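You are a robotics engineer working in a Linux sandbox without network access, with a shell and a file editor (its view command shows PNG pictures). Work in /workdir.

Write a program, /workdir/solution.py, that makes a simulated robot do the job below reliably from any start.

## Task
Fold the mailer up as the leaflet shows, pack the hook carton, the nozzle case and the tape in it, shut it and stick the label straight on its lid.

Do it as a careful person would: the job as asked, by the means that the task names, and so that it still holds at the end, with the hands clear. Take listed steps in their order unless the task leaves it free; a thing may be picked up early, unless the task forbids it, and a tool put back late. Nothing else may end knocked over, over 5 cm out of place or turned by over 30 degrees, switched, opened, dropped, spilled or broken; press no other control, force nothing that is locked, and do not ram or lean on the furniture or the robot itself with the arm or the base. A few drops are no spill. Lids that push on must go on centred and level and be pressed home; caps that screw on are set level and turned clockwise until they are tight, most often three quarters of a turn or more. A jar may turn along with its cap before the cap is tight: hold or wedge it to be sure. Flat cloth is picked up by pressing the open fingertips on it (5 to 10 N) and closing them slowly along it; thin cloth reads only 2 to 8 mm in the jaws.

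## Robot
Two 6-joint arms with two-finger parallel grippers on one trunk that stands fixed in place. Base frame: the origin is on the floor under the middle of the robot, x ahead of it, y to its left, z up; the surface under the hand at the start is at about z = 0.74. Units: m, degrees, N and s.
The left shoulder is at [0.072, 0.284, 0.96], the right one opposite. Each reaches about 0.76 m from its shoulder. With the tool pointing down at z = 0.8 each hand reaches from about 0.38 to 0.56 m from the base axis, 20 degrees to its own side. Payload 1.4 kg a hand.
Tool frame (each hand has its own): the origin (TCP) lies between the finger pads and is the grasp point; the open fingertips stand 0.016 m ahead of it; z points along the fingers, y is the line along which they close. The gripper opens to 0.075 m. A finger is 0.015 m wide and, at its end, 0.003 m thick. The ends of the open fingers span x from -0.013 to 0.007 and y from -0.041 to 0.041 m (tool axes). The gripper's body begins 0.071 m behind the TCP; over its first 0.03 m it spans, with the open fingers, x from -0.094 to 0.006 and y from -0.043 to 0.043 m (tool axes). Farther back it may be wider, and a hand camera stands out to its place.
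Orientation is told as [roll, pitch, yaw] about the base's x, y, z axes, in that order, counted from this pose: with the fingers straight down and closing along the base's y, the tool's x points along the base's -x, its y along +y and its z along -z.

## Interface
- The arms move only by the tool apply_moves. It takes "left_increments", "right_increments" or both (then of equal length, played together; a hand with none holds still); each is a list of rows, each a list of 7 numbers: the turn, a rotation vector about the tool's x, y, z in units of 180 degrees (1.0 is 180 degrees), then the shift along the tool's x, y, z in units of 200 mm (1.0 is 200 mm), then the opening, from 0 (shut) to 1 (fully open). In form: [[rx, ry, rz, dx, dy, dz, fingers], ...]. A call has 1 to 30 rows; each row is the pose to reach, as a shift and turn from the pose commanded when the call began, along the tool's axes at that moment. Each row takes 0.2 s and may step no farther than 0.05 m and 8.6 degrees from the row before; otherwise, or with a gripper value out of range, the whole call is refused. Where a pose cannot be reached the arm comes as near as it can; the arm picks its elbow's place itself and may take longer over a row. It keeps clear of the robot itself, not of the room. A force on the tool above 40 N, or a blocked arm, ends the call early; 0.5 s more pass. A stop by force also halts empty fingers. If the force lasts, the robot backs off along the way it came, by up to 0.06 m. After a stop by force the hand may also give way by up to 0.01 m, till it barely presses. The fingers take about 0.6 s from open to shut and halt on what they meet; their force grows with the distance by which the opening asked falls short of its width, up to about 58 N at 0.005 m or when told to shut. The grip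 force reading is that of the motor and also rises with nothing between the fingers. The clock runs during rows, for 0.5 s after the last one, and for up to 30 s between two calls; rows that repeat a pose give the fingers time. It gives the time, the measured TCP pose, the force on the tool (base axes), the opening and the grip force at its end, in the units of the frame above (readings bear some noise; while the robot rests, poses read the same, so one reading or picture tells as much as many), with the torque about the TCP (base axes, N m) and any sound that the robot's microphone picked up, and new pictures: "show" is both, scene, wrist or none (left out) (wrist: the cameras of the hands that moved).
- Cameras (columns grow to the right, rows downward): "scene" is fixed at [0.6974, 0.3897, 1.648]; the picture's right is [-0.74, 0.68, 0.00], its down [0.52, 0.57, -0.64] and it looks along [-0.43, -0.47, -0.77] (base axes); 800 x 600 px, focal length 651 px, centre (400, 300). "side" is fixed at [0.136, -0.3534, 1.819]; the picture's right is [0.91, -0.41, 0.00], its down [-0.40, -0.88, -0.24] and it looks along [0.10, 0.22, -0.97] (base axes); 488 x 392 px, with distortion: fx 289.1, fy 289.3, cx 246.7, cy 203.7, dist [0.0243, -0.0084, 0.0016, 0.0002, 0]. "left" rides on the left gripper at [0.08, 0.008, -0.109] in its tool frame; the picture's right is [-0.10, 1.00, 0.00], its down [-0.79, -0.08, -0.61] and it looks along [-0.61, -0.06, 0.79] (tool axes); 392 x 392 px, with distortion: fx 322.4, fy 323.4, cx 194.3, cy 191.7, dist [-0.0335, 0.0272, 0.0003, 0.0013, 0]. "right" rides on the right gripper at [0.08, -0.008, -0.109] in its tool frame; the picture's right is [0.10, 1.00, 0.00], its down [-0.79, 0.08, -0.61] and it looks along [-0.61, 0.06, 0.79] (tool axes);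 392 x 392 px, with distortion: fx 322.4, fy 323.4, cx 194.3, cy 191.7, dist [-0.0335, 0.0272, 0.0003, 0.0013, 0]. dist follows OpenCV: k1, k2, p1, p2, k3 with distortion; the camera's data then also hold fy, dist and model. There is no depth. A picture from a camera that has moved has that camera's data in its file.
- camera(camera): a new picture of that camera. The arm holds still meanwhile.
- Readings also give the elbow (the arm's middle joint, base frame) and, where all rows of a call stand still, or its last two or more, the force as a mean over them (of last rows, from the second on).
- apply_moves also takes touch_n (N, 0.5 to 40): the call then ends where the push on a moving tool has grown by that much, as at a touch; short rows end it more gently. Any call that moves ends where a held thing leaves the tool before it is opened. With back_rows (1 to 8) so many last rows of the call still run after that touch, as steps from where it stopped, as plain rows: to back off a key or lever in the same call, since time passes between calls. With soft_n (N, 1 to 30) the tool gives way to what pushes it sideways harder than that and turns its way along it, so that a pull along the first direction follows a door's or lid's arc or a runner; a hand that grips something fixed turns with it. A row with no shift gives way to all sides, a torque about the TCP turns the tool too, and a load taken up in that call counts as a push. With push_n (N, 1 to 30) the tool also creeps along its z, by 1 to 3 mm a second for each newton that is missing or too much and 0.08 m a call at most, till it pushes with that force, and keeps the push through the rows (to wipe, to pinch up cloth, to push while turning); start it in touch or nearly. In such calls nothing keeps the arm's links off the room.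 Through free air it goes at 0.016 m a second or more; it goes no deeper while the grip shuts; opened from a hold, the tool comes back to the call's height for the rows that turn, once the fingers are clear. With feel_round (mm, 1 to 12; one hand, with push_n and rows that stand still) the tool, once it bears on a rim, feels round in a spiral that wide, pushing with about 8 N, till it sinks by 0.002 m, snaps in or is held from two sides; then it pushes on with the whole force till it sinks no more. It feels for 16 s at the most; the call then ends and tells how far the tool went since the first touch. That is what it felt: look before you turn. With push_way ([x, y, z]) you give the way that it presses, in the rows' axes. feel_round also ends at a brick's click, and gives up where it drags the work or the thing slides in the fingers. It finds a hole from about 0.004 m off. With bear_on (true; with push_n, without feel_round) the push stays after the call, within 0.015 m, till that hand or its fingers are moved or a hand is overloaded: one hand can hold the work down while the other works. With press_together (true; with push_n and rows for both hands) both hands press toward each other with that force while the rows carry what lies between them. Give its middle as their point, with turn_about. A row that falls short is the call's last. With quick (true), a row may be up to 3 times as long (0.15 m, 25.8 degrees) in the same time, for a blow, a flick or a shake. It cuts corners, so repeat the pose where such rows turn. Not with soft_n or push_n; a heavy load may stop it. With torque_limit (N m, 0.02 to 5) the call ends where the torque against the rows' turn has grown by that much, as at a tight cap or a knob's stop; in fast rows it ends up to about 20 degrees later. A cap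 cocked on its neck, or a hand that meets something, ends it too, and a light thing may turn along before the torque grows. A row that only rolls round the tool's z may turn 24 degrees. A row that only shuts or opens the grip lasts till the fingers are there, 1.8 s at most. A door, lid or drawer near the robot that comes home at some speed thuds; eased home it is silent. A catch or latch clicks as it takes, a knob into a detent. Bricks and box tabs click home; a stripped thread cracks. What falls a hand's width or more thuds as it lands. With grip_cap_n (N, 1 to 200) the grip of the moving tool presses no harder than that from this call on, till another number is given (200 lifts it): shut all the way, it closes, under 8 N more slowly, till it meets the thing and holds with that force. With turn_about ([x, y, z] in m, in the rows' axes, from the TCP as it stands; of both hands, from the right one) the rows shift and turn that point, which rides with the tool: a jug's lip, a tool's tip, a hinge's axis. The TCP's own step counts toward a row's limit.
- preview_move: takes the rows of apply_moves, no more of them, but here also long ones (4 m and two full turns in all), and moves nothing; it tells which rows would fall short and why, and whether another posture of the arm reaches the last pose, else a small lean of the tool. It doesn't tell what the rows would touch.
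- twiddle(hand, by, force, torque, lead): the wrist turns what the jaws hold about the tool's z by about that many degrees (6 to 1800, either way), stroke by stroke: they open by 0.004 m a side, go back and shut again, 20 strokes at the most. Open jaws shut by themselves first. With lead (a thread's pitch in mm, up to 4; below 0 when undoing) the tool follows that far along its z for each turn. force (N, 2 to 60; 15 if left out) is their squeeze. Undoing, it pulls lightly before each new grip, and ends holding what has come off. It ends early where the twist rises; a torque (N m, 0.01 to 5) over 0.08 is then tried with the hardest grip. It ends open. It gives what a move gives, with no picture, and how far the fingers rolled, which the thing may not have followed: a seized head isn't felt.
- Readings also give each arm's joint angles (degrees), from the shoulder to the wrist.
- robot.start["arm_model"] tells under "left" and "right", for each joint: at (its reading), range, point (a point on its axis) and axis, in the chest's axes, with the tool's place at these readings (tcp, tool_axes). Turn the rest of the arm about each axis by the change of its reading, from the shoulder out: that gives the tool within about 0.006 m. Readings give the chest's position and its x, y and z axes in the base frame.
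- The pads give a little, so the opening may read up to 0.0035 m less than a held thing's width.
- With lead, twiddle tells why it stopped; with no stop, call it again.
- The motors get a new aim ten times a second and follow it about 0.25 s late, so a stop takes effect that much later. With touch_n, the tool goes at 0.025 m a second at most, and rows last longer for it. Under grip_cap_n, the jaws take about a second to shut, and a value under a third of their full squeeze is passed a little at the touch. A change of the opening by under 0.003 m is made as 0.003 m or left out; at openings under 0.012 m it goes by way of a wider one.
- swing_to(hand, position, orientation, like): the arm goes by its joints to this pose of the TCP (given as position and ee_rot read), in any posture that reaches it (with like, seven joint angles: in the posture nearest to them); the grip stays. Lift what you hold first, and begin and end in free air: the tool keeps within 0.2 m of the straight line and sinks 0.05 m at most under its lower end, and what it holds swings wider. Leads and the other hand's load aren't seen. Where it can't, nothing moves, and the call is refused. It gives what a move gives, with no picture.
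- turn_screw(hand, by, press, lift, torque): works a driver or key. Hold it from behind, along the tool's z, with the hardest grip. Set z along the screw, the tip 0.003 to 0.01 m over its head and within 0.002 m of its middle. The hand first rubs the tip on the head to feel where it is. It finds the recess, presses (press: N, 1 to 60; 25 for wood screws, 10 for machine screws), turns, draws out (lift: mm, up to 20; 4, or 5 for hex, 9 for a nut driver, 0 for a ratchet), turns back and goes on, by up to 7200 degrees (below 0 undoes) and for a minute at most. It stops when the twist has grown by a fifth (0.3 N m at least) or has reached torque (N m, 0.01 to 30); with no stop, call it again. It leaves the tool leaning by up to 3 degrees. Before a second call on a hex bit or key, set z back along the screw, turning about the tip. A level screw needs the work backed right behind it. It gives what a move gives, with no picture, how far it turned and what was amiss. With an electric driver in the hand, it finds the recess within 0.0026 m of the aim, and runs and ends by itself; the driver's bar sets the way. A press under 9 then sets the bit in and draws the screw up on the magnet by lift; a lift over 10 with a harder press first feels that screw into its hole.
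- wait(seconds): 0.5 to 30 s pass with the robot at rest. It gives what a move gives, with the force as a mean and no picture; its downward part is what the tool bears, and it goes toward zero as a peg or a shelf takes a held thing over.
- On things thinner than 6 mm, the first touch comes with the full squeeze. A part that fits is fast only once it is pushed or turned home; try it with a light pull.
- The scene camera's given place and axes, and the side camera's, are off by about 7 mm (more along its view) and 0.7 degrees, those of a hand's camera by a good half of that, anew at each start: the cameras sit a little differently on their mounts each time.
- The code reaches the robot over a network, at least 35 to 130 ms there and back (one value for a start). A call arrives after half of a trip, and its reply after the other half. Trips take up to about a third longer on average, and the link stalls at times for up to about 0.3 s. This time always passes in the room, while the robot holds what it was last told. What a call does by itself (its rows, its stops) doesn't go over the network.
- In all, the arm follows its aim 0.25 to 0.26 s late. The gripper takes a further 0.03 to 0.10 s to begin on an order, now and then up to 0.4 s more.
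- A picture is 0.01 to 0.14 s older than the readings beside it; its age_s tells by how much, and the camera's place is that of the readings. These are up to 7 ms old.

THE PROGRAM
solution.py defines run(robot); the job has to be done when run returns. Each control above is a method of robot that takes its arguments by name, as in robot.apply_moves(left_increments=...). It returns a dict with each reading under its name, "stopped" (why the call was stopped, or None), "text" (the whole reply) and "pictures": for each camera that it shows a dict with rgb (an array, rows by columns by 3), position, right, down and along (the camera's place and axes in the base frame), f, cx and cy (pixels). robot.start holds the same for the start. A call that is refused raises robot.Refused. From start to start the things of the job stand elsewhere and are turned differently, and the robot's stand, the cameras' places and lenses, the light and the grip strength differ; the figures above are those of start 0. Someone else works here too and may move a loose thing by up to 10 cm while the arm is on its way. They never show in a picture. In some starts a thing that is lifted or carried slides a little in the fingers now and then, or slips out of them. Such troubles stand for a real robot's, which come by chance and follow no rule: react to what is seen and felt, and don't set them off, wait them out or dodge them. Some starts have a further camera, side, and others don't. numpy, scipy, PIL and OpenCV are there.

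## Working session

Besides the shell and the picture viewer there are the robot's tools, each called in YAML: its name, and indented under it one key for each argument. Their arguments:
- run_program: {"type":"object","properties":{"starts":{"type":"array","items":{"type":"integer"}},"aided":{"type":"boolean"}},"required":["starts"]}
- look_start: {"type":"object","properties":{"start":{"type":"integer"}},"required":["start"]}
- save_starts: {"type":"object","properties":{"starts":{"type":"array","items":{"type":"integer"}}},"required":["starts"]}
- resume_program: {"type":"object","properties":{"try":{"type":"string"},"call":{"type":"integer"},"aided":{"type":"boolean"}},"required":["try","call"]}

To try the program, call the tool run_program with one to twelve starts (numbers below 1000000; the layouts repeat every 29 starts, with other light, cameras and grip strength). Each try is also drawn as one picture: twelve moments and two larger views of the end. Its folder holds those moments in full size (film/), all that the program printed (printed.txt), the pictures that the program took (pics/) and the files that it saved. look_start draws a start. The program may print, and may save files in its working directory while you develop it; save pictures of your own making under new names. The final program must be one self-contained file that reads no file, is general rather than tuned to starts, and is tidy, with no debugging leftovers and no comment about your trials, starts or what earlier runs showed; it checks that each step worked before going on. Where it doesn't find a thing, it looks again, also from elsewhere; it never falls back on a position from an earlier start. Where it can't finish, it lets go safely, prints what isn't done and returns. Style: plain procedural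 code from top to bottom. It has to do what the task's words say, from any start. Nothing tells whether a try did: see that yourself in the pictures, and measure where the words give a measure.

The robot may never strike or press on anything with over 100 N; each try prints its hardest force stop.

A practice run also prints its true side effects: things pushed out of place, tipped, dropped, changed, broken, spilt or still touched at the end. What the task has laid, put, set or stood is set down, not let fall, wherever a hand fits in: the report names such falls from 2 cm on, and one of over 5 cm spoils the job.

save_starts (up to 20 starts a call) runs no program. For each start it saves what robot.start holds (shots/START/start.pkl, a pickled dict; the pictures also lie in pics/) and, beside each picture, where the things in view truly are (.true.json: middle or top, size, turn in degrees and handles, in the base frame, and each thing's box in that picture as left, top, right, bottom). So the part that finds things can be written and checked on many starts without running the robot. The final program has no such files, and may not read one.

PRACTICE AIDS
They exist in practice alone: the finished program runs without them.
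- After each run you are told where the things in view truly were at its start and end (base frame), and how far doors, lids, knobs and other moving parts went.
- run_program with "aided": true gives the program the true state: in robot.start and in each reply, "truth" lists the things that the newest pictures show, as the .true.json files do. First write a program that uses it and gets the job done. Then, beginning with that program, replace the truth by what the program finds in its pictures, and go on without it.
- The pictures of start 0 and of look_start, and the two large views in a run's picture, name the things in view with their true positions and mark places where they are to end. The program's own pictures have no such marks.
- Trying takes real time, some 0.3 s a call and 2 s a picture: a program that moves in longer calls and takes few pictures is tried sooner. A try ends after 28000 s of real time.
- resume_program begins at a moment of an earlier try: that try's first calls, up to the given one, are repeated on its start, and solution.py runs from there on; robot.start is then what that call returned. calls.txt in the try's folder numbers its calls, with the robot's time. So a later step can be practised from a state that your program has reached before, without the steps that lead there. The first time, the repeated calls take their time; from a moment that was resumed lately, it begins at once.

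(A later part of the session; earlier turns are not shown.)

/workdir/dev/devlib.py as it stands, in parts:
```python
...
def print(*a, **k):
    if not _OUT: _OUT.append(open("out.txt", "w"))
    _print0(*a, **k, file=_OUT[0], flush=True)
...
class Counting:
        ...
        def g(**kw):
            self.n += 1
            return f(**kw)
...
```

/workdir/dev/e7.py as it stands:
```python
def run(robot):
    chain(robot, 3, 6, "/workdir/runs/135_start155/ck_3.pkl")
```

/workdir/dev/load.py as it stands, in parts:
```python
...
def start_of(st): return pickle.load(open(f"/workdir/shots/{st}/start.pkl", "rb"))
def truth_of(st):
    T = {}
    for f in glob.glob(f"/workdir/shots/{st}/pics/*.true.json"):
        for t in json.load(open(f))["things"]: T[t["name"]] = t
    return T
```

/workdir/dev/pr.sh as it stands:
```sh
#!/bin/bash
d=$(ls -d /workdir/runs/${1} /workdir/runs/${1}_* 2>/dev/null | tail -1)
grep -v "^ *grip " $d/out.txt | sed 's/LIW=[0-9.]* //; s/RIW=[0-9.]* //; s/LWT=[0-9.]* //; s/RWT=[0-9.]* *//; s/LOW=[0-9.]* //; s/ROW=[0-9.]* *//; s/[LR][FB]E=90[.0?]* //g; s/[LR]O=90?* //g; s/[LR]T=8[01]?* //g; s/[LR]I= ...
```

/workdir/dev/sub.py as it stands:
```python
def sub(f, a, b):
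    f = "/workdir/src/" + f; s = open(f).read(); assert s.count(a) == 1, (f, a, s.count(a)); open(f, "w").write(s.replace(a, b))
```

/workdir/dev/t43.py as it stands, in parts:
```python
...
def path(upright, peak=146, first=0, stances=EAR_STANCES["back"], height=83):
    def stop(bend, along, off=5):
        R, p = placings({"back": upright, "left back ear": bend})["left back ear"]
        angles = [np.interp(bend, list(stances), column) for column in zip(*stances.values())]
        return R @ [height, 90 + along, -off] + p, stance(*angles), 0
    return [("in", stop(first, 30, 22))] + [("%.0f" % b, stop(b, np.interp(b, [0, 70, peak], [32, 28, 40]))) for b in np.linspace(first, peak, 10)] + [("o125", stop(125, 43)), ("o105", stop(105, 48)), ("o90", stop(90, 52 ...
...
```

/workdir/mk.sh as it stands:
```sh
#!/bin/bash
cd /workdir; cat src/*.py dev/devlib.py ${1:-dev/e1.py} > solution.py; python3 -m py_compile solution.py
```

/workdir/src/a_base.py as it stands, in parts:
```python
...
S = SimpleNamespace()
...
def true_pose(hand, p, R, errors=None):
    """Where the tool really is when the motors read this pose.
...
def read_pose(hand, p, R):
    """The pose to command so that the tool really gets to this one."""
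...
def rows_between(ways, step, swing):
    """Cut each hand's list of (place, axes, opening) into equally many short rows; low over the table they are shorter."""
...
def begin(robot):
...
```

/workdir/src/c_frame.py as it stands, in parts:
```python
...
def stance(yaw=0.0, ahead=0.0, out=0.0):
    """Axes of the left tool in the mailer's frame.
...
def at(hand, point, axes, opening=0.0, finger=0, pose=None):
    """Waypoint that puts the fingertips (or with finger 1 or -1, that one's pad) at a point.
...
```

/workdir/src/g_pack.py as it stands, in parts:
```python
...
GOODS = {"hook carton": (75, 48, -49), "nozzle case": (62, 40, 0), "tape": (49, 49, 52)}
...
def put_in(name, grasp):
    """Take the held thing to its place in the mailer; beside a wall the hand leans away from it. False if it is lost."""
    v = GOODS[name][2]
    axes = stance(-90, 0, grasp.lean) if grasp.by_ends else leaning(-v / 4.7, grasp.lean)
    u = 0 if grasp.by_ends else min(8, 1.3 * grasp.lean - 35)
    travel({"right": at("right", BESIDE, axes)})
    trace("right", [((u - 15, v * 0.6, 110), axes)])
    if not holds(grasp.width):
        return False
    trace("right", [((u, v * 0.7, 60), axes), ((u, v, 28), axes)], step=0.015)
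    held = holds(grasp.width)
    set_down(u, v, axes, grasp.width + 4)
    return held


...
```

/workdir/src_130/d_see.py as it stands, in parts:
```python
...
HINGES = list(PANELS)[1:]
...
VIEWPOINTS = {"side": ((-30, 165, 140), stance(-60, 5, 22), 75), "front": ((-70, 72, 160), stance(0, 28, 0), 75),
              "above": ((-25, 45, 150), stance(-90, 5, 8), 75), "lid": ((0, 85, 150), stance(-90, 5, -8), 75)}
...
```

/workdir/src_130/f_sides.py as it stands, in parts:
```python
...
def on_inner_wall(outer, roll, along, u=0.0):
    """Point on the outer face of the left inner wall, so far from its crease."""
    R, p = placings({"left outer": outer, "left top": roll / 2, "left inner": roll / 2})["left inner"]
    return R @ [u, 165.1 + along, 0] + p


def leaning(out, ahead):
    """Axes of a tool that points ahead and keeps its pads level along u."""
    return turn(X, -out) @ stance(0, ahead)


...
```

```bash
cd /workdir && dev/pr.sh 137_start129 | sed 's/\[ /[/g; s/ \]/]/g' | grep -v "search\|close look\|spot"; sed -i 's/130_start129/135_start155/; s/3, 4,/3, 6,/' dev/e7.py; ./mk.sh dev/e7.py
```

```text
gripped 32 False r tip [144.5 -412. 9.9] lag [0.5 -0.1 -1.1] rot [-0. -0.1 -0.1] F [-0.9 -0.9 1.] op 47.2 
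down r tip [6.5 47.5 16.7] lag [-0.1 -1.5 -1.3] rot [-0.2 0.1 0.1] F [-0.9 -1.7 0.2] op 47.2 
seen_inside:2 c464 t604 (398 -14 -0) moved 1 1 -0 err [2.1 0.8 -0.4] tilt 0.8 sh 0.94 
packed hook carton 0.87 [9.6 48.1]
 items hook 9 46 11 y1 t0
gripped 32 False r tip [65.1 -430.3 11.1] lag [0.7 -1. 0.1] rot [-0.1 0.1 0.] F [0.5 -0.2 0.6] op 39.8 
down r tip [6.1 -1.5 18.6] lag [-0.5 -1.5 0.6] rot [-0.1 0.1 -0.] F [-2.3 -2.8 1.5] op 39.8 
seen_inside:2 c487 t639 (398 -13 -0) moved -0 1 0 err [2.1 1. -0.4] tilt 0.8 sh 0.93 
packed nozzle case 0.90 [4. -2.]
 items hook 10 48 11 y-0 t0 nozz 3 -2 11 y1 t0
gripped 32 False r tip [-12.3 -441.2 11.] lag [1.9 0.7 -0.] rot [-0. -0.1 0.2] F [0.1 -0.4 -0.3] op 48.0 
down r tip [6.4 -52.3 19.7] lag [-0.2 -0.3 1.7] rot [0.1 -0.3 -0.] F [-1.2 -1.8 5.9] op 48.0 
seen_inside:2 c510 t671 (397 -15 0) moved -1 -2 1 err [1.1 0.7 -0.6] tilt 0.8 sh 0.92 
packed tape 0.50 [3.9 -50.]
 items hook 10 47 11 y-0 t0 nozz 4 3 11 y-2 t0 tape 1 -52 11 y-57 t0
CK 4 call 511 t 675.0 wall 147
```

resume_program:
  try: "135_start155"
  call: 418
  aided: true

```text
start 155: the program ran to its end; ended at 820 s after 226 calls; force stops 0; side effects: none; picture: runs/138_start155/film.png
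truly, at the start (base frame, m): mailer middle [0.43, -0.177, 0.741], turned -101.0 degrees; hook carton middle [0.544, -0.429, 0.752], turned 69.0 degrees; mailer inside top [0.433, -0.178, 0.743], turned -101.0 degrees; nozzle case middle [0.616, -0.463, 0.752], turned 59.0 degrees; tape middle [0.688, -0.497, 0.752], turned -115.0 degrees; label middle [0.461, 0.259, 0.815], turned -101.0 degrees; mailer right front ear middle [0.324, -0.272, 0.741], turned to -0.0 degrees (shut 90.0, open 0.0); mailer right wall top middle [0.398, -0.336, 0.741], turned to 0.0 degrees (shut 90.0, open 0.0); mailer right inner wall middle [0.391, -0.37, 0.741], turned to 0.0 degrees (shut 90.0, open 0.0); mailer right outer wall middle [0.405, -0.301, 0.741], turned to -0.0 degrees (shut 90.0, open 0.0); mailer left front ear middle [0.369, -0.049, 0.741], turned to -0.0 degrees (shut 90.0, open 0.0); mailer front wall middle [0.345, -0.16, 0.741], turned to 0.0 degrees (shut 90.0, open 0.0); mailer right back ear middle [0.49, -0.306, 0.741], turned to 0.0 degrees (shut 90.0, open 0.0); mailer left outer wall middle [0.455, -0.054, 0.741], turned to -0.0 degrees (shut 90.0, open 0.0); mailer left wall top middle [0.462, -0.019, 0.741], turned to 0.0 degrees (shut 90.0, open 0.0); mailer left inner wall middle [0.469, 0.016, 0.741], turned to 0.0 degrees (shut 90.0, open 0.0)
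truly, at the end (base frame, m): label middle [0.461, 0.259, 0.815], turned -101.0 degrees; mailer right wall top middle [0.394, -0.165, 0.806], turned to 91.5 degrees (shut 90.0, open 0.0); mailer right outer wall middle [0.393, -0.168, 0.774], turned to 89.6 degrees (shut 90.0, open 0.0); mailer right lid wing middle [0.397, -0.158, 0.78], turned to 89.1 degrees (shut 90.0, open 0.0); mailer right inner wall middle [0.395, -0.161, 0.774], turned to 87.8 degrees (shut 90.0, open 0.0); mailer lid middle [0.417, -0.078, 0.804], turned to 91.4 degrees (shut 90.0, open 0.0); mailer front wall middle [0.364, -0.064, 0.774], turned to 89.3 degrees (shut 90.0, open 0.0); mailer tuck flap middle [0.367, -0.065, 0.773], turned to 88.2 degrees (shut 90.0, open 0.0); mailer back wall middle [0.468, -0.092, 0.774], turned to 91.1 degrees (shut 90.0, open 0.0); mailer left wall top middle [0.44, 0.009, 0.807], turned to 82.2 degrees (shut 90.0, open 0.0); mailer left lid wing middle [0.44, 0.001, 0.78], turned to 89.1 degrees (shut 90.0, open 0.0); mailer left inner wall middle [0.439, 0.005, 0.775], turned to 97.1 degrees (shut 90.0, open 0.0); mailer left outer wall middle [0.441, 0.012, 0.774], turned to 89.6 degrees (shut 90.0, open 0.0); label feeder middle [0.498, 0.252, 0.777], turned -101.0 degrees; order tray middle [0.616, -0.463, 0.746], turned 65.0 degrees
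truly, parts that move: mailer right front ear turns from 90 (shut) to 0 (open) degrees: -0 at the start, -0 to 140.9 on the way, 89.5 at the end; mailer right wall top turns from 90 (shut) to 0 (open) degrees: 0 at the start, 0 to 99 on the way, 91.5 at the end; mailer right inner wall turns from 90 (shut) to 0 (open) degrees: 0 at the start, 0 to 109.5 on the way, 87.8 at the end; mailer right outer wall turns from 90 (shut) to 0 (open) degrees: -0 at the start, -0 to 92.3 on the way, 89.6 at the end; mailer left front ear turns from 90 (shut) to 0 (open) degrees: -0 at the start, -0 to 140.9 on the way, 89.5 at the end; mailer front wall turns from 90 (shut) to 0 (open) degrees: 0 at the start, 0 to 113.2 on the way, 89.3 at the end; mailer right back ear turns from 90 (shut) to 0 (open) degrees: 0 at the start, -11 to 133.3 on the way, 89.9 at the end; mailer left outer wall turns from 90 (shut) to 0 (open) degrees: -0 at the start, -0 to 93.1 on the way, 89.6 at the end
4 487; 5 595; 6 644;
```

```bash
cd /workdir && dev/pr.sh 138_start155 | sed 's/\[ /[/g; s/ \]/]/g' | grep  "gripped\|down\|seen_in\|packed\|items\|home\|close:\|FAIL\|STOP\|CK"
```

```text
gripped 32 False r tip [143. -422. 11.8] lag [1. -1. 0.8] rot [0.1 -0.1 0.2] F [-4.1 1.8 0.8] op 47.2 
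down r tip [5.7 47.3 20.2] lag [-0.9 -1.7 2.2] rot [0.1 0.3 0.3] F [0.9 -0.4 0.8] op 47.2 
seen_inside:2 c440 t556 (389 -18 1) moved -0 0 -0 err [0.7 -0.8 -0.2] tilt 0.4 sh 0.97 
packed hook carton 0.90 [8.9 47.8]
 items hook 9 41 11 y-2 t0
gripped 32 True r tip [223.6 -461. 11.6] lag [0.6 -1.3 0.6] rot [-0.2 0.1 -0.] F [0.4 -1. 1.] op 61.9 
down r tip [2.5 0.7 21.4] lag [2.5 0.7 3.4] rot [0.3 -0.8 -0.] F [0.3 -0.4 1.8] op 61.8 
seen_inside:2 c463 t588 (388 -22 3) moved -2 -4 2 err [0.6 -0.2 -0.1] tilt 0.5 sh 0.98 
packed nozzle case 0.89 [1.8 -4.1]
 items hook 9 42 11 y-1 t0 nozz 4 -10 11 y-1 t0
gripped 48 False r tip [287.8 -505.1 14.4] lag [2.8 -2. 3.4] rot [-0.3 -0.5 0.4] F [-3.6 1.1 2.] op 46.8 
down r tip [17.9 -48.9 28.9] lag [9.9 3.1 10.9] rot [1.3 -3.1 -0.8] F [-4.3 -1.7 11.3] op 46.8 
seen_inside:2 c486 t622 (386 -28 4) moved -2 -6 1 err [0.5 -0.1 -0.3] tilt 0.4 sh 0.98 
packed tape 0.51 [8.8 -50.7]
 items hook 10 42 11 y-1 t0 nozz 16 -5 11 y-2 t0 tape 10 -55 11 y79 t0
CK 4 call 487 t 626.8 wall 1334
CK 5 call 595 t 771.5 wall 1810
close:6 c609 t786 (420 -84 -15) moved 1 -3 2 err [1.6 -1.3 0.] tilt 0.5 sh 0.99 flap=77/77
home BW=91.1 FW=89.3 LLW=89.1 L=91.4 RLW=89.1 TF=88.2
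close:9 c644 t820 (417 -83 -16) moved -3 -0 -0 err [0.4 -0.5 -0.] tilt 0.2 sh 0.98 lid=82/91 flap=93/88 RT=81/92 RI=99/88
CK 6 call 644 t 819.6 wall 1923
```

```bash
cd /workdir && python3 - <<'E'
import sys; sys.path.insert(0,'dev')
from sub import sub
sub('g_pack.py', '''    v = GOODS[name][2]
    axes = stance(-90, 0, grasp.lean) if grasp.by_ends else leaning(-v / 4.7, grasp.lean)
    u = 0 if grasp.by_ends else min(8, 1.3 * grasp.lean - 35)
''', '''    length, _, v = GOODS[name]
    axes = stance(-90, 0, grasp.lean) if grasp.by_ends else leaning(-v / 4.7, grasp.lean)
    u = 0 if grasp.by_ends else min(46 - length / 2, 1.3 * grasp.lean - 35)
''')
E
cat > dev/t49.py <<'E'
__name__ = "x"; exec(open("/workdir/dev/t43.py").read())
class R0: pass
r = R0(); r.start = start_of(13); begin(r)
T = truth_of(13); print(T.get("label feeder"))
ck = pickle.load(open("runs/135_start158/ck_2.pkl","rb")); S.errors = ck["errors"]; print("gauge", ck["gauge"]*[1000,1000,1], ck["obstacles"][1]*1000)
L = pickle.load(open("runs/135_start158/log.pkl","rb")); e=[e for e in L if e["tag"]=="lock_sides:9"][-1]
st=e["fit"]; S.pose, S.folds = np.r_[st[:2]/1000, st[5]], dict(zip(HINGES, st[6:])); hand="left"
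print({k:round(v) for k,v in S.folds.items() if k.startswith("left")}, [t for x in L if x["tag"]=="lock_sides:9" for t in x["truth"] if "feeder" in t["name"]][:1])
bent = S.folds[hand + " top"] + S.folds[hand + " inner"] - 8
def face(outer, roll, along, out, ahead):
    axes = leaning(out, ahead)
    return on_inner_wall(outer, max(roll, bent), along, -10) + 3 * axes[:, 1], axes, 0, -1
under = face(np.clip(S.folds[hand + " outer"] - 17, 8, 25), 3, 45, 50, 15); clear = under[0][1] + 24
S.command["left"] = read_pose("left", *at("left", *VIEWPOINTS["side"])[:2])
rows = rows_between({"left":[at("left",*s) for s in [((-10, clear, 120), leaning(40, 15), 0), ((-10, clear, under[0][2] + 2), leaning(50, 15), 0), under]]},0.035,7.5)["left"]
for i,(p,R,o) in enumerate(rows):
    p,R=true_pose("left",p,R); g=G/1000@R.T+p; low=g[g[:,2]<0.82]
    print(i+1, p*1000, "lowest %.0f"%(g[:,2].min()*1000-740), "max y below feeder top", (low[low[:,1].argmax()]*1000 if len(low) else None))
E
python3 dev/t49.py | tail -22
```

```text
gauge [-8.  -2.3 -0.8] [[364. 175.]
 [506. 175.]
 [506. 295.]
 [364. 295.]]
{'left front ear': 87, 'left back ear': 89, 'left wing': -2, 'left outer': 28, 'left top': 2, 'left inner': 0} []
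1 [362.   30.9 892.5] lowest 135 max y below feeder top None
2 [363.7  38.1 890.2] lowest 133 max y below feeder top None
3 [365.4  45.4 887.9] lowest 130 max y below feeder top None
4 [367.1  52.6 885.6] lowest 128 max y below feeder top None
5 [368.9  59.9 883.3] lowest 126 max y below feeder top None
6 [370.6  67.2 881. ] lowest 124 max y below feeder top None
7 [372.3  74.4 878.7] lowest 122 max y below feeder top None
8 [374.1  81.7 876.4] lowest 120 max y below feeder top None
9 [375.8  88.9 874.1] lowest 118 max y below feeder top None
10 [377.5  96.2 871.8] lowest 117 max y below feeder top None
11 [377.5  96.6 852.4] lowest 98 max y below feeder top None
12 [377.5  97.  832.9] lowest 78 max y below feeder top [381.9  88.4 819.8]
13 [377.5  97.3 813.5] lowest 59 max y below feeder top [364.1 124.4 819. ]
14 [377.5  97.7 794.1] lowest 40 max y below feeder top [365.1 190.2 819.4]
15 [377.5  98.1 774.6] lowest 21 max y below feeder top [438.5 218.2 819.4]
16 [377.5  86.1 773.6] lowest 20 max y below feeder top [442.4 207.  819. ]
17 [377.5  74.1 772.6] lowest 19 max y below feeder top [442.4 195.  818. ]
```

```bash
cd /workdir && ls && cat rel.sh && wc -l src/*.py && cat src/f_sides.py
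```

```text
__pycache__
dev
mk.sh
pics
rel.sh
runs
shots
solution.py
src
src_115
src_128
src_129
src_130
start0
v
#!/bin/bash
cd /workdir; cat src/*.py | grep -v '#dev$' > solution.py; python3 -m py_compile solution.py
  263 src/a_base.py
  242 src/b_cam.py
  114 src/c_frame.py
   49 src/d_model.py
  234 src/d_see.py
  121 src/d_spot.py
  110 src/d_z_place.py
   98 src/e_walls.py
  255 src/f_sides.py
  170 src/g_pack.py
  184 src/h_lid.py
  152 src/i_label.py
   29 src/z_run.py
 2021 total


# ---------------------------------------------------------------- ears and side walls

def let_go(hand, opening, back):
    """Take the load off, open the jaws so wide and draw them back so far (mm)."""
    p, R = where(hand)
    go(hand, p, R)
    go(hand, p, R, opening / 1000, rest=2, grip_cap_n=200)
    go(hand, p - R[:, 2] * back / 1000, R)


def turned(hand, point, axis, angle):
    """Waypoint that turns the hand about a line of the mailer's frame."""
    origin, frame = frame_of(S.pose)
    centre, spin, (p, R) = origin + frame @ point / 1000, turn(frame @ axis, angle), aim(hand)
    return centre + spin @ (p - centre), spin @ R, S.opening[hand]


def tilt_front_wall(hand, angle):
    move({hand: [turned(hand, [-54, 0, 1.5], Y, angle - S.folds["front"])]}, swing=3)
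    S.folds["front"] = angle


def shift_mailer(hand, pose):
    """Take the load off the mailer, which this hand holds, and slide it to a new pose."""
    for _ in range(2):
        go(hand, *where(hand))
    p, R = where(hand)
    spin = turn(Z, pose[2] - S.pose[2])
    go(hand, frame_of(pose)[0] + spin @ (p - frame_of(S.pose)[0]), spin @ R, step=0.015, swing=4)
    S.pose = np.array(pose, float)
    go(hand, *where(hand))


def take_front_wall(hand):
    angle = S.folds["front"]
    ahead, z = polar(angle, 46.5)
    point, axes = np.array([-54 - ahead, 60, z]), stance(-90, 90 - angle, 26)
    trace(hand, [(point - 60 * axes[:, 2] + [0, 0, 50], axes, 45), (point - 50 * axes[:, 2], axes, 45)])
    trace(hand, [(point, axes, 45)], step=0.02)
    trace(hand, [(point, axes, 0)], rest=3)
    if not pinches_card(hand):
        raise Failed("the front wall is not caught")


def insist(hand, stop, most=30):
    """Make up for what the arm gives under a springy load at this stop."""
    for _ in range(2):
        extra = -lag(hand)
        trace(hand, [(stop[0] + extra * min(1, most / np.linalg.norm(extra)), *stop[1:])], step=0.01)


# The hand's stance at each bend of an ear; behind the back ear it leans far out, to pass under the lid's wing.
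EAR_STANCES = {"back": {0: (0, 0, 58), 45: (15, 14, 61), 65: (32, 36, 58), 81: (38, 52, 46), 97: (32, 54, 30), 138: (15, 51, 24)},
               "front": {0: (-45, 20, 20), 45: (0, 25, 35), 90: (-15, 28, 35), 138: (-60, 10, 45)}}


def fold_ear(hand, wall, peak):
    """Push an ear round from behind with the shut fingertips, so far that it springs back to square.

    They slide toward the ear's end meanwhile, so that their friction keeps the wall drawn upright.
    """
    def stop(bend, along, off=5):
        R, p = placings({wall: upright, "left %s ear" % wall: bend})["left %s ear" % wall]
        stances = EAR_STANCES[wall]
        angles = [np.interp(bend, list(stances), column) for column in zip(*stances.values())]
        return R @ [83 if wall == "back" else -83, 90 + along, -off] + p, stance(*angles), 0

    upright = S.folds[wall] if wall == "front" else (S.folds[wall] + 85) / 2
    first = min(S.folds["%s %s ear" % (hand, wall)], 60)
    point, axes, _ = stop(first, 30, off=22)
    trace(hand, [(point + [0, 40, 70], axes), (point + [0, 35, 5], axes), (point, axes)])
    way = [stop(bend, np.interp(bend, [0, 70, peak], [32, 28, 40])) for bend in np.linspace(first, peak, 10)]
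    trace(hand, way, step=0.015)
    insist(hand, way[-1])
    pause(3)
    trace(hand, [stop(125, 43), stop(105, 48), stop(90, 52), stop(70, 45, off=14)], step=0.015)
    point, axes, _ = stop(70, 45, off=14)
    trace(hand, [(point + [0, 45, 60], axes)])


LOCKED_SIDE = {"outer": 89.6, "top": 81, "inner": 98.5, "front ear": 89.5, "back ear": 89.5}


def on_inner_wall(outer, roll, along, u=0.0):
    """Point on the outer face of the left inner wall, so far from its crease."""
    R, p = placings({"left outer": outer, "left top": roll / 2, "left inner": roll / 2})["left inner"]
    return R @ [u, 165.1 + along, 0] + p


def leaning(out, ahead):
    """Axes of a tool that points ahead and keeps its pads level along u."""
    return turn(X, -out) @ stance(0, ahead)


def raise_side(hand):
    """Take the flat side panel up by its cut edge and crease its outer wall, which springs half way back."""
    def edge(out, z):
        return (0, 227.3 + out, z), stance(0, 3, 8), 55, 1

    def face(outer, roll, along, out, ahead, opening):
        return on_inner_wall(outer, roll, along) + [0, 0, floor - 1], leaning(out, ahead), opening, 1

    trace(hand, [((20, 220, 130), stance(0, 3, 25), 55), edge(10, 50)])
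    floor = feel_table(hand, edge(10, 0))
    trace(hand, [edge(9, floor - 0.5), edge(-14, floor - 0.5)], step=0.005)
    trace(hand, [face(3, 10, 48, 8, 3, 55), face(8, 20, 48, 12, 3, 55), face(15, 25, 48, 20, 3, 55)], step=0.02)
    trace(hand, [face(30, 30, 48, 35, 10, 55), face(45, 30, 48, 40, 15, 50), face(60, 30, 48, 40, 20, 45),
                 face(75, 30, 48, 40, 25, 45), face(90, 35, 48, 40, 25, 45)], step=0.02)
    trace(hand, [face(60, 20, 48, 40, 20, 45), face(30, 10, 55, 45, 15, 55), face(25, 0, 90, 45, 15, 55)], step=0.02)


def pinch_ears(hand):
    """Stand the back wall up by its ear, then take both ears of this side where their ends meet.

    A light pinch that slides down them draws the back wall the rest of the way.
    """
    def on_ear(angle, v, opening, back=0):
        R, p = placings({"back": angle})["back"]
        axes = turn(Y, 90 - angle) @ leaning(0, 44)
        return R @ [81, v, 23] + p - back * axes[:, 2], axes, opening

    axes, angle = leaning(0, 40), S.folds["back"]
    trace(hand, [((0, 190, 170), leaning(20, 25), 28), ((-5, 94, 130), leaning(0, 30), 28)])
    if angle < 80:
        trace(hand, [on_ear(angle, 94, 28, 60)])
        trace(hand, [on_ear(angle, 94, 28)], step=0.02)
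        trace(hand, [on_ear(angle, 91, 0)], rest=3)
        trace(hand, [on_ear(a, 90, 0) for a in np.linspace(angle, 92, 5)[1:]])
        trace(hand, [on_ear(88, 92, 28)], rest=2)
        locate(worked={"back": 78, hand + " back ear": 78})
    else:
        trace(hand, [((14, 94, 80), axes, 28)])
    trace(hand, [((11, 93, 22), axes, 28)], step=0.015)
    trace(hand, [((11, 90, 22), axes, 0)], rest=6, grip_cap_n=8)
    level = where(hand)[0][2] - (86.5 - S.folds["back"]) / 900
    for _ in range(6):
        missing = where(hand)[0][2] - level
        if missing < 0.001:
            break
        go(hand, aim(hand)[0] - Z * (missing + 0.001), aim(hand)[1], step=0.004)
    locate(worked={"back": 87, hand + " back ear": 91, hand + " front ear": 91})
    go(hand, *aim(hand), rest=3, grip_cap_n=200)
    lean_on(hand)


def straddle_side(hand):
    """Push the side wall up and over the ears, and open the jaws astride it. Tells whether it stayed upright.

    The inner finger keeps moving inward while the jaws open, or its friction would drag the wall back out.
    """
    def face(outer, roll, along, out, ahead):
        axes = leaning(out, ahead)
        return on_inner_wall(outer, max(roll, bent), along, -10) + 3 * axes[:, 1], axes, 0, -1

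    bent = S.folds[hand + " top"] + S.folds[hand + " inner"] - 8
    under = face(np.clip(S.folds[hand + " outer"] - 17, 8, 25), 3, 45, 50, 15)
    clear = under[0][1] + 24
    trace(hand, [((-10, clear, 120), leaning(40, 15), 0), ((-10, clear, under[0][2] + 2), leaning(50, 15), 0), under])
    trace(hand, [face(25, 8, 45, 50, 15), face(45, 15, 45, 50, 15), face(70, 20, 40, 45, 20), face(90, 35, 35, 35, 28),
                 face(90, 60, 34, 18, 28), face(90, 80, 34, -4, 28)], step=0.02)
    trace(hand, [((-10, v, 77), leaning(-8, 28), opening, -1) for v, opening in np.linspace((57, 10), (41, 70), 7)], rest=1)
    trace(hand, [((-10, 43, 58), leaning(0, 28), 68, -1)], step=0.008)
    rep("astride", hand)  #dev
    return lag(hand)[1] < 8


def roll_side(hand):
    """Roll the side wall in and squeeze it. A light pinch that slides down then draws the tabs home."""
    axes = leaning(0, 28)
    for _ in range(3):
        if straddle_side(hand):
            break
        trace(hand, [((-10, 110, 130), axes, 68)])
        locate(hand, worked={hand + " outer": 40, hand + " top": 55, hand + " inner": 5})
    else:
        raise Failed("the %s side wall does not stay up" % hand)
    trace(hand, [((-10, 49, 43), axes, 56, -1)], step=0.008)
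    trace(hand, [((-8, v, z), axes, opening, -1) for v, z, opening in ((59, 31, 42), (73, 22, 26))], step=0.008)
    S.heard.clear()
    for u, z in ((-8, 24), (0, 18), (-12, 20), (0, 16)):
        trace(hand, [((u, 90, z), axes, 0)], rest=3, grip_cap_n=200)
        rep("squeezed", hand)  #dev
        if pinches_card(hand):
            trace(hand, [((u, 90, z - 2), axes, 0)], rest=3, grip_cap_n=10)
            trace(hand, [((u, 90, 2), axes, 0)], step=0.004)
        if "click" in S.heard:
            locked = {hand + " " + panel: angle for panel, angle in LOCKED_SIDE.items()}
            S.folds.update(locked, front=89.5, back=89)
            return S.locked.update(locked)
        trace(hand, [((u, 86, 26), axes, 30)], step=0.008)
    raise Failed("the %s side wall does not lock" % hand)


def hold_side(hand):
    """Pinch the finished side wall, the hand leaning well back out of the other one's way."""
    axes = leaning(0, 44)
    trace(hand, [((-5, 90, 20), leaning(0, 28), 24)], rest=2, grip_cap_n=200)
    trace(hand, [((8, 90, 22), axes, 24)])
    trace(hand, [((8, 90, 22), axes, 0)], rest=3)
    lean_on(hand)


def prepare_side(hand):
    """Fold both ears of a side in and take its wall off the table, while the other hand holds the front wall."""
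    locate(hand, worked={"front": 81})
    for wall in ("back", "front"):
        ear = "%s %s ear" % (hand, wall)
        for peak in (146, 154, 160):
            fold_ear(hand, wall, peak)
            locate(hand, worked={ear: 79, "back": 65})
            if S.folds[ear] > 67:
                break
        else:
            raise Failed("the %s does not stay in" % ear)
    for _ in range(3):
        raise_side(hand)
        locate(hand, worked={hand + " outer": 43, hand + " top": 6})
        if S.folds[hand + " outer"] > 25:
            return
    raise Failed("the %s side wall does not come up" % hand)


def prepare_sides():
    tilt_front_wall("left", 82)
    shift_mailer("left", (S.home, free_y("right side", [(S.home, 0)], -0.09, 0.12), 0))
    lean_on("left")
    prepare_side("right")
    park("right")
    shift_mailer("left", (S.home, free_y("left side", [(S.home, 0)], -0.15, 0.06), 0))
    locate("right")
    take_front_wall("right")
    let_go("left", 45, 70)
    lean_on("right")
    prepare_side("left")


def lock_sides():
    tilt_front_wall("right", 87)
    locate("left", worked={"front": 87})
    pinch_ears("left")
    let_go("right", 45, 70)
    locate("right", worked={"front": 88})
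    roll_side("right")
    hold_side("right")
    let_go("left", 28, 80)
    locate("left")
    roll_side("left")
    let_go("left", 30, 80)
    park("left")
    shift_mailer("right", (0.39, free_y("box", [(0.39, 0)], -0.01, 0.04), 0))
    let_go("right", 30, 80)
    locate("right")
    park("right")
```

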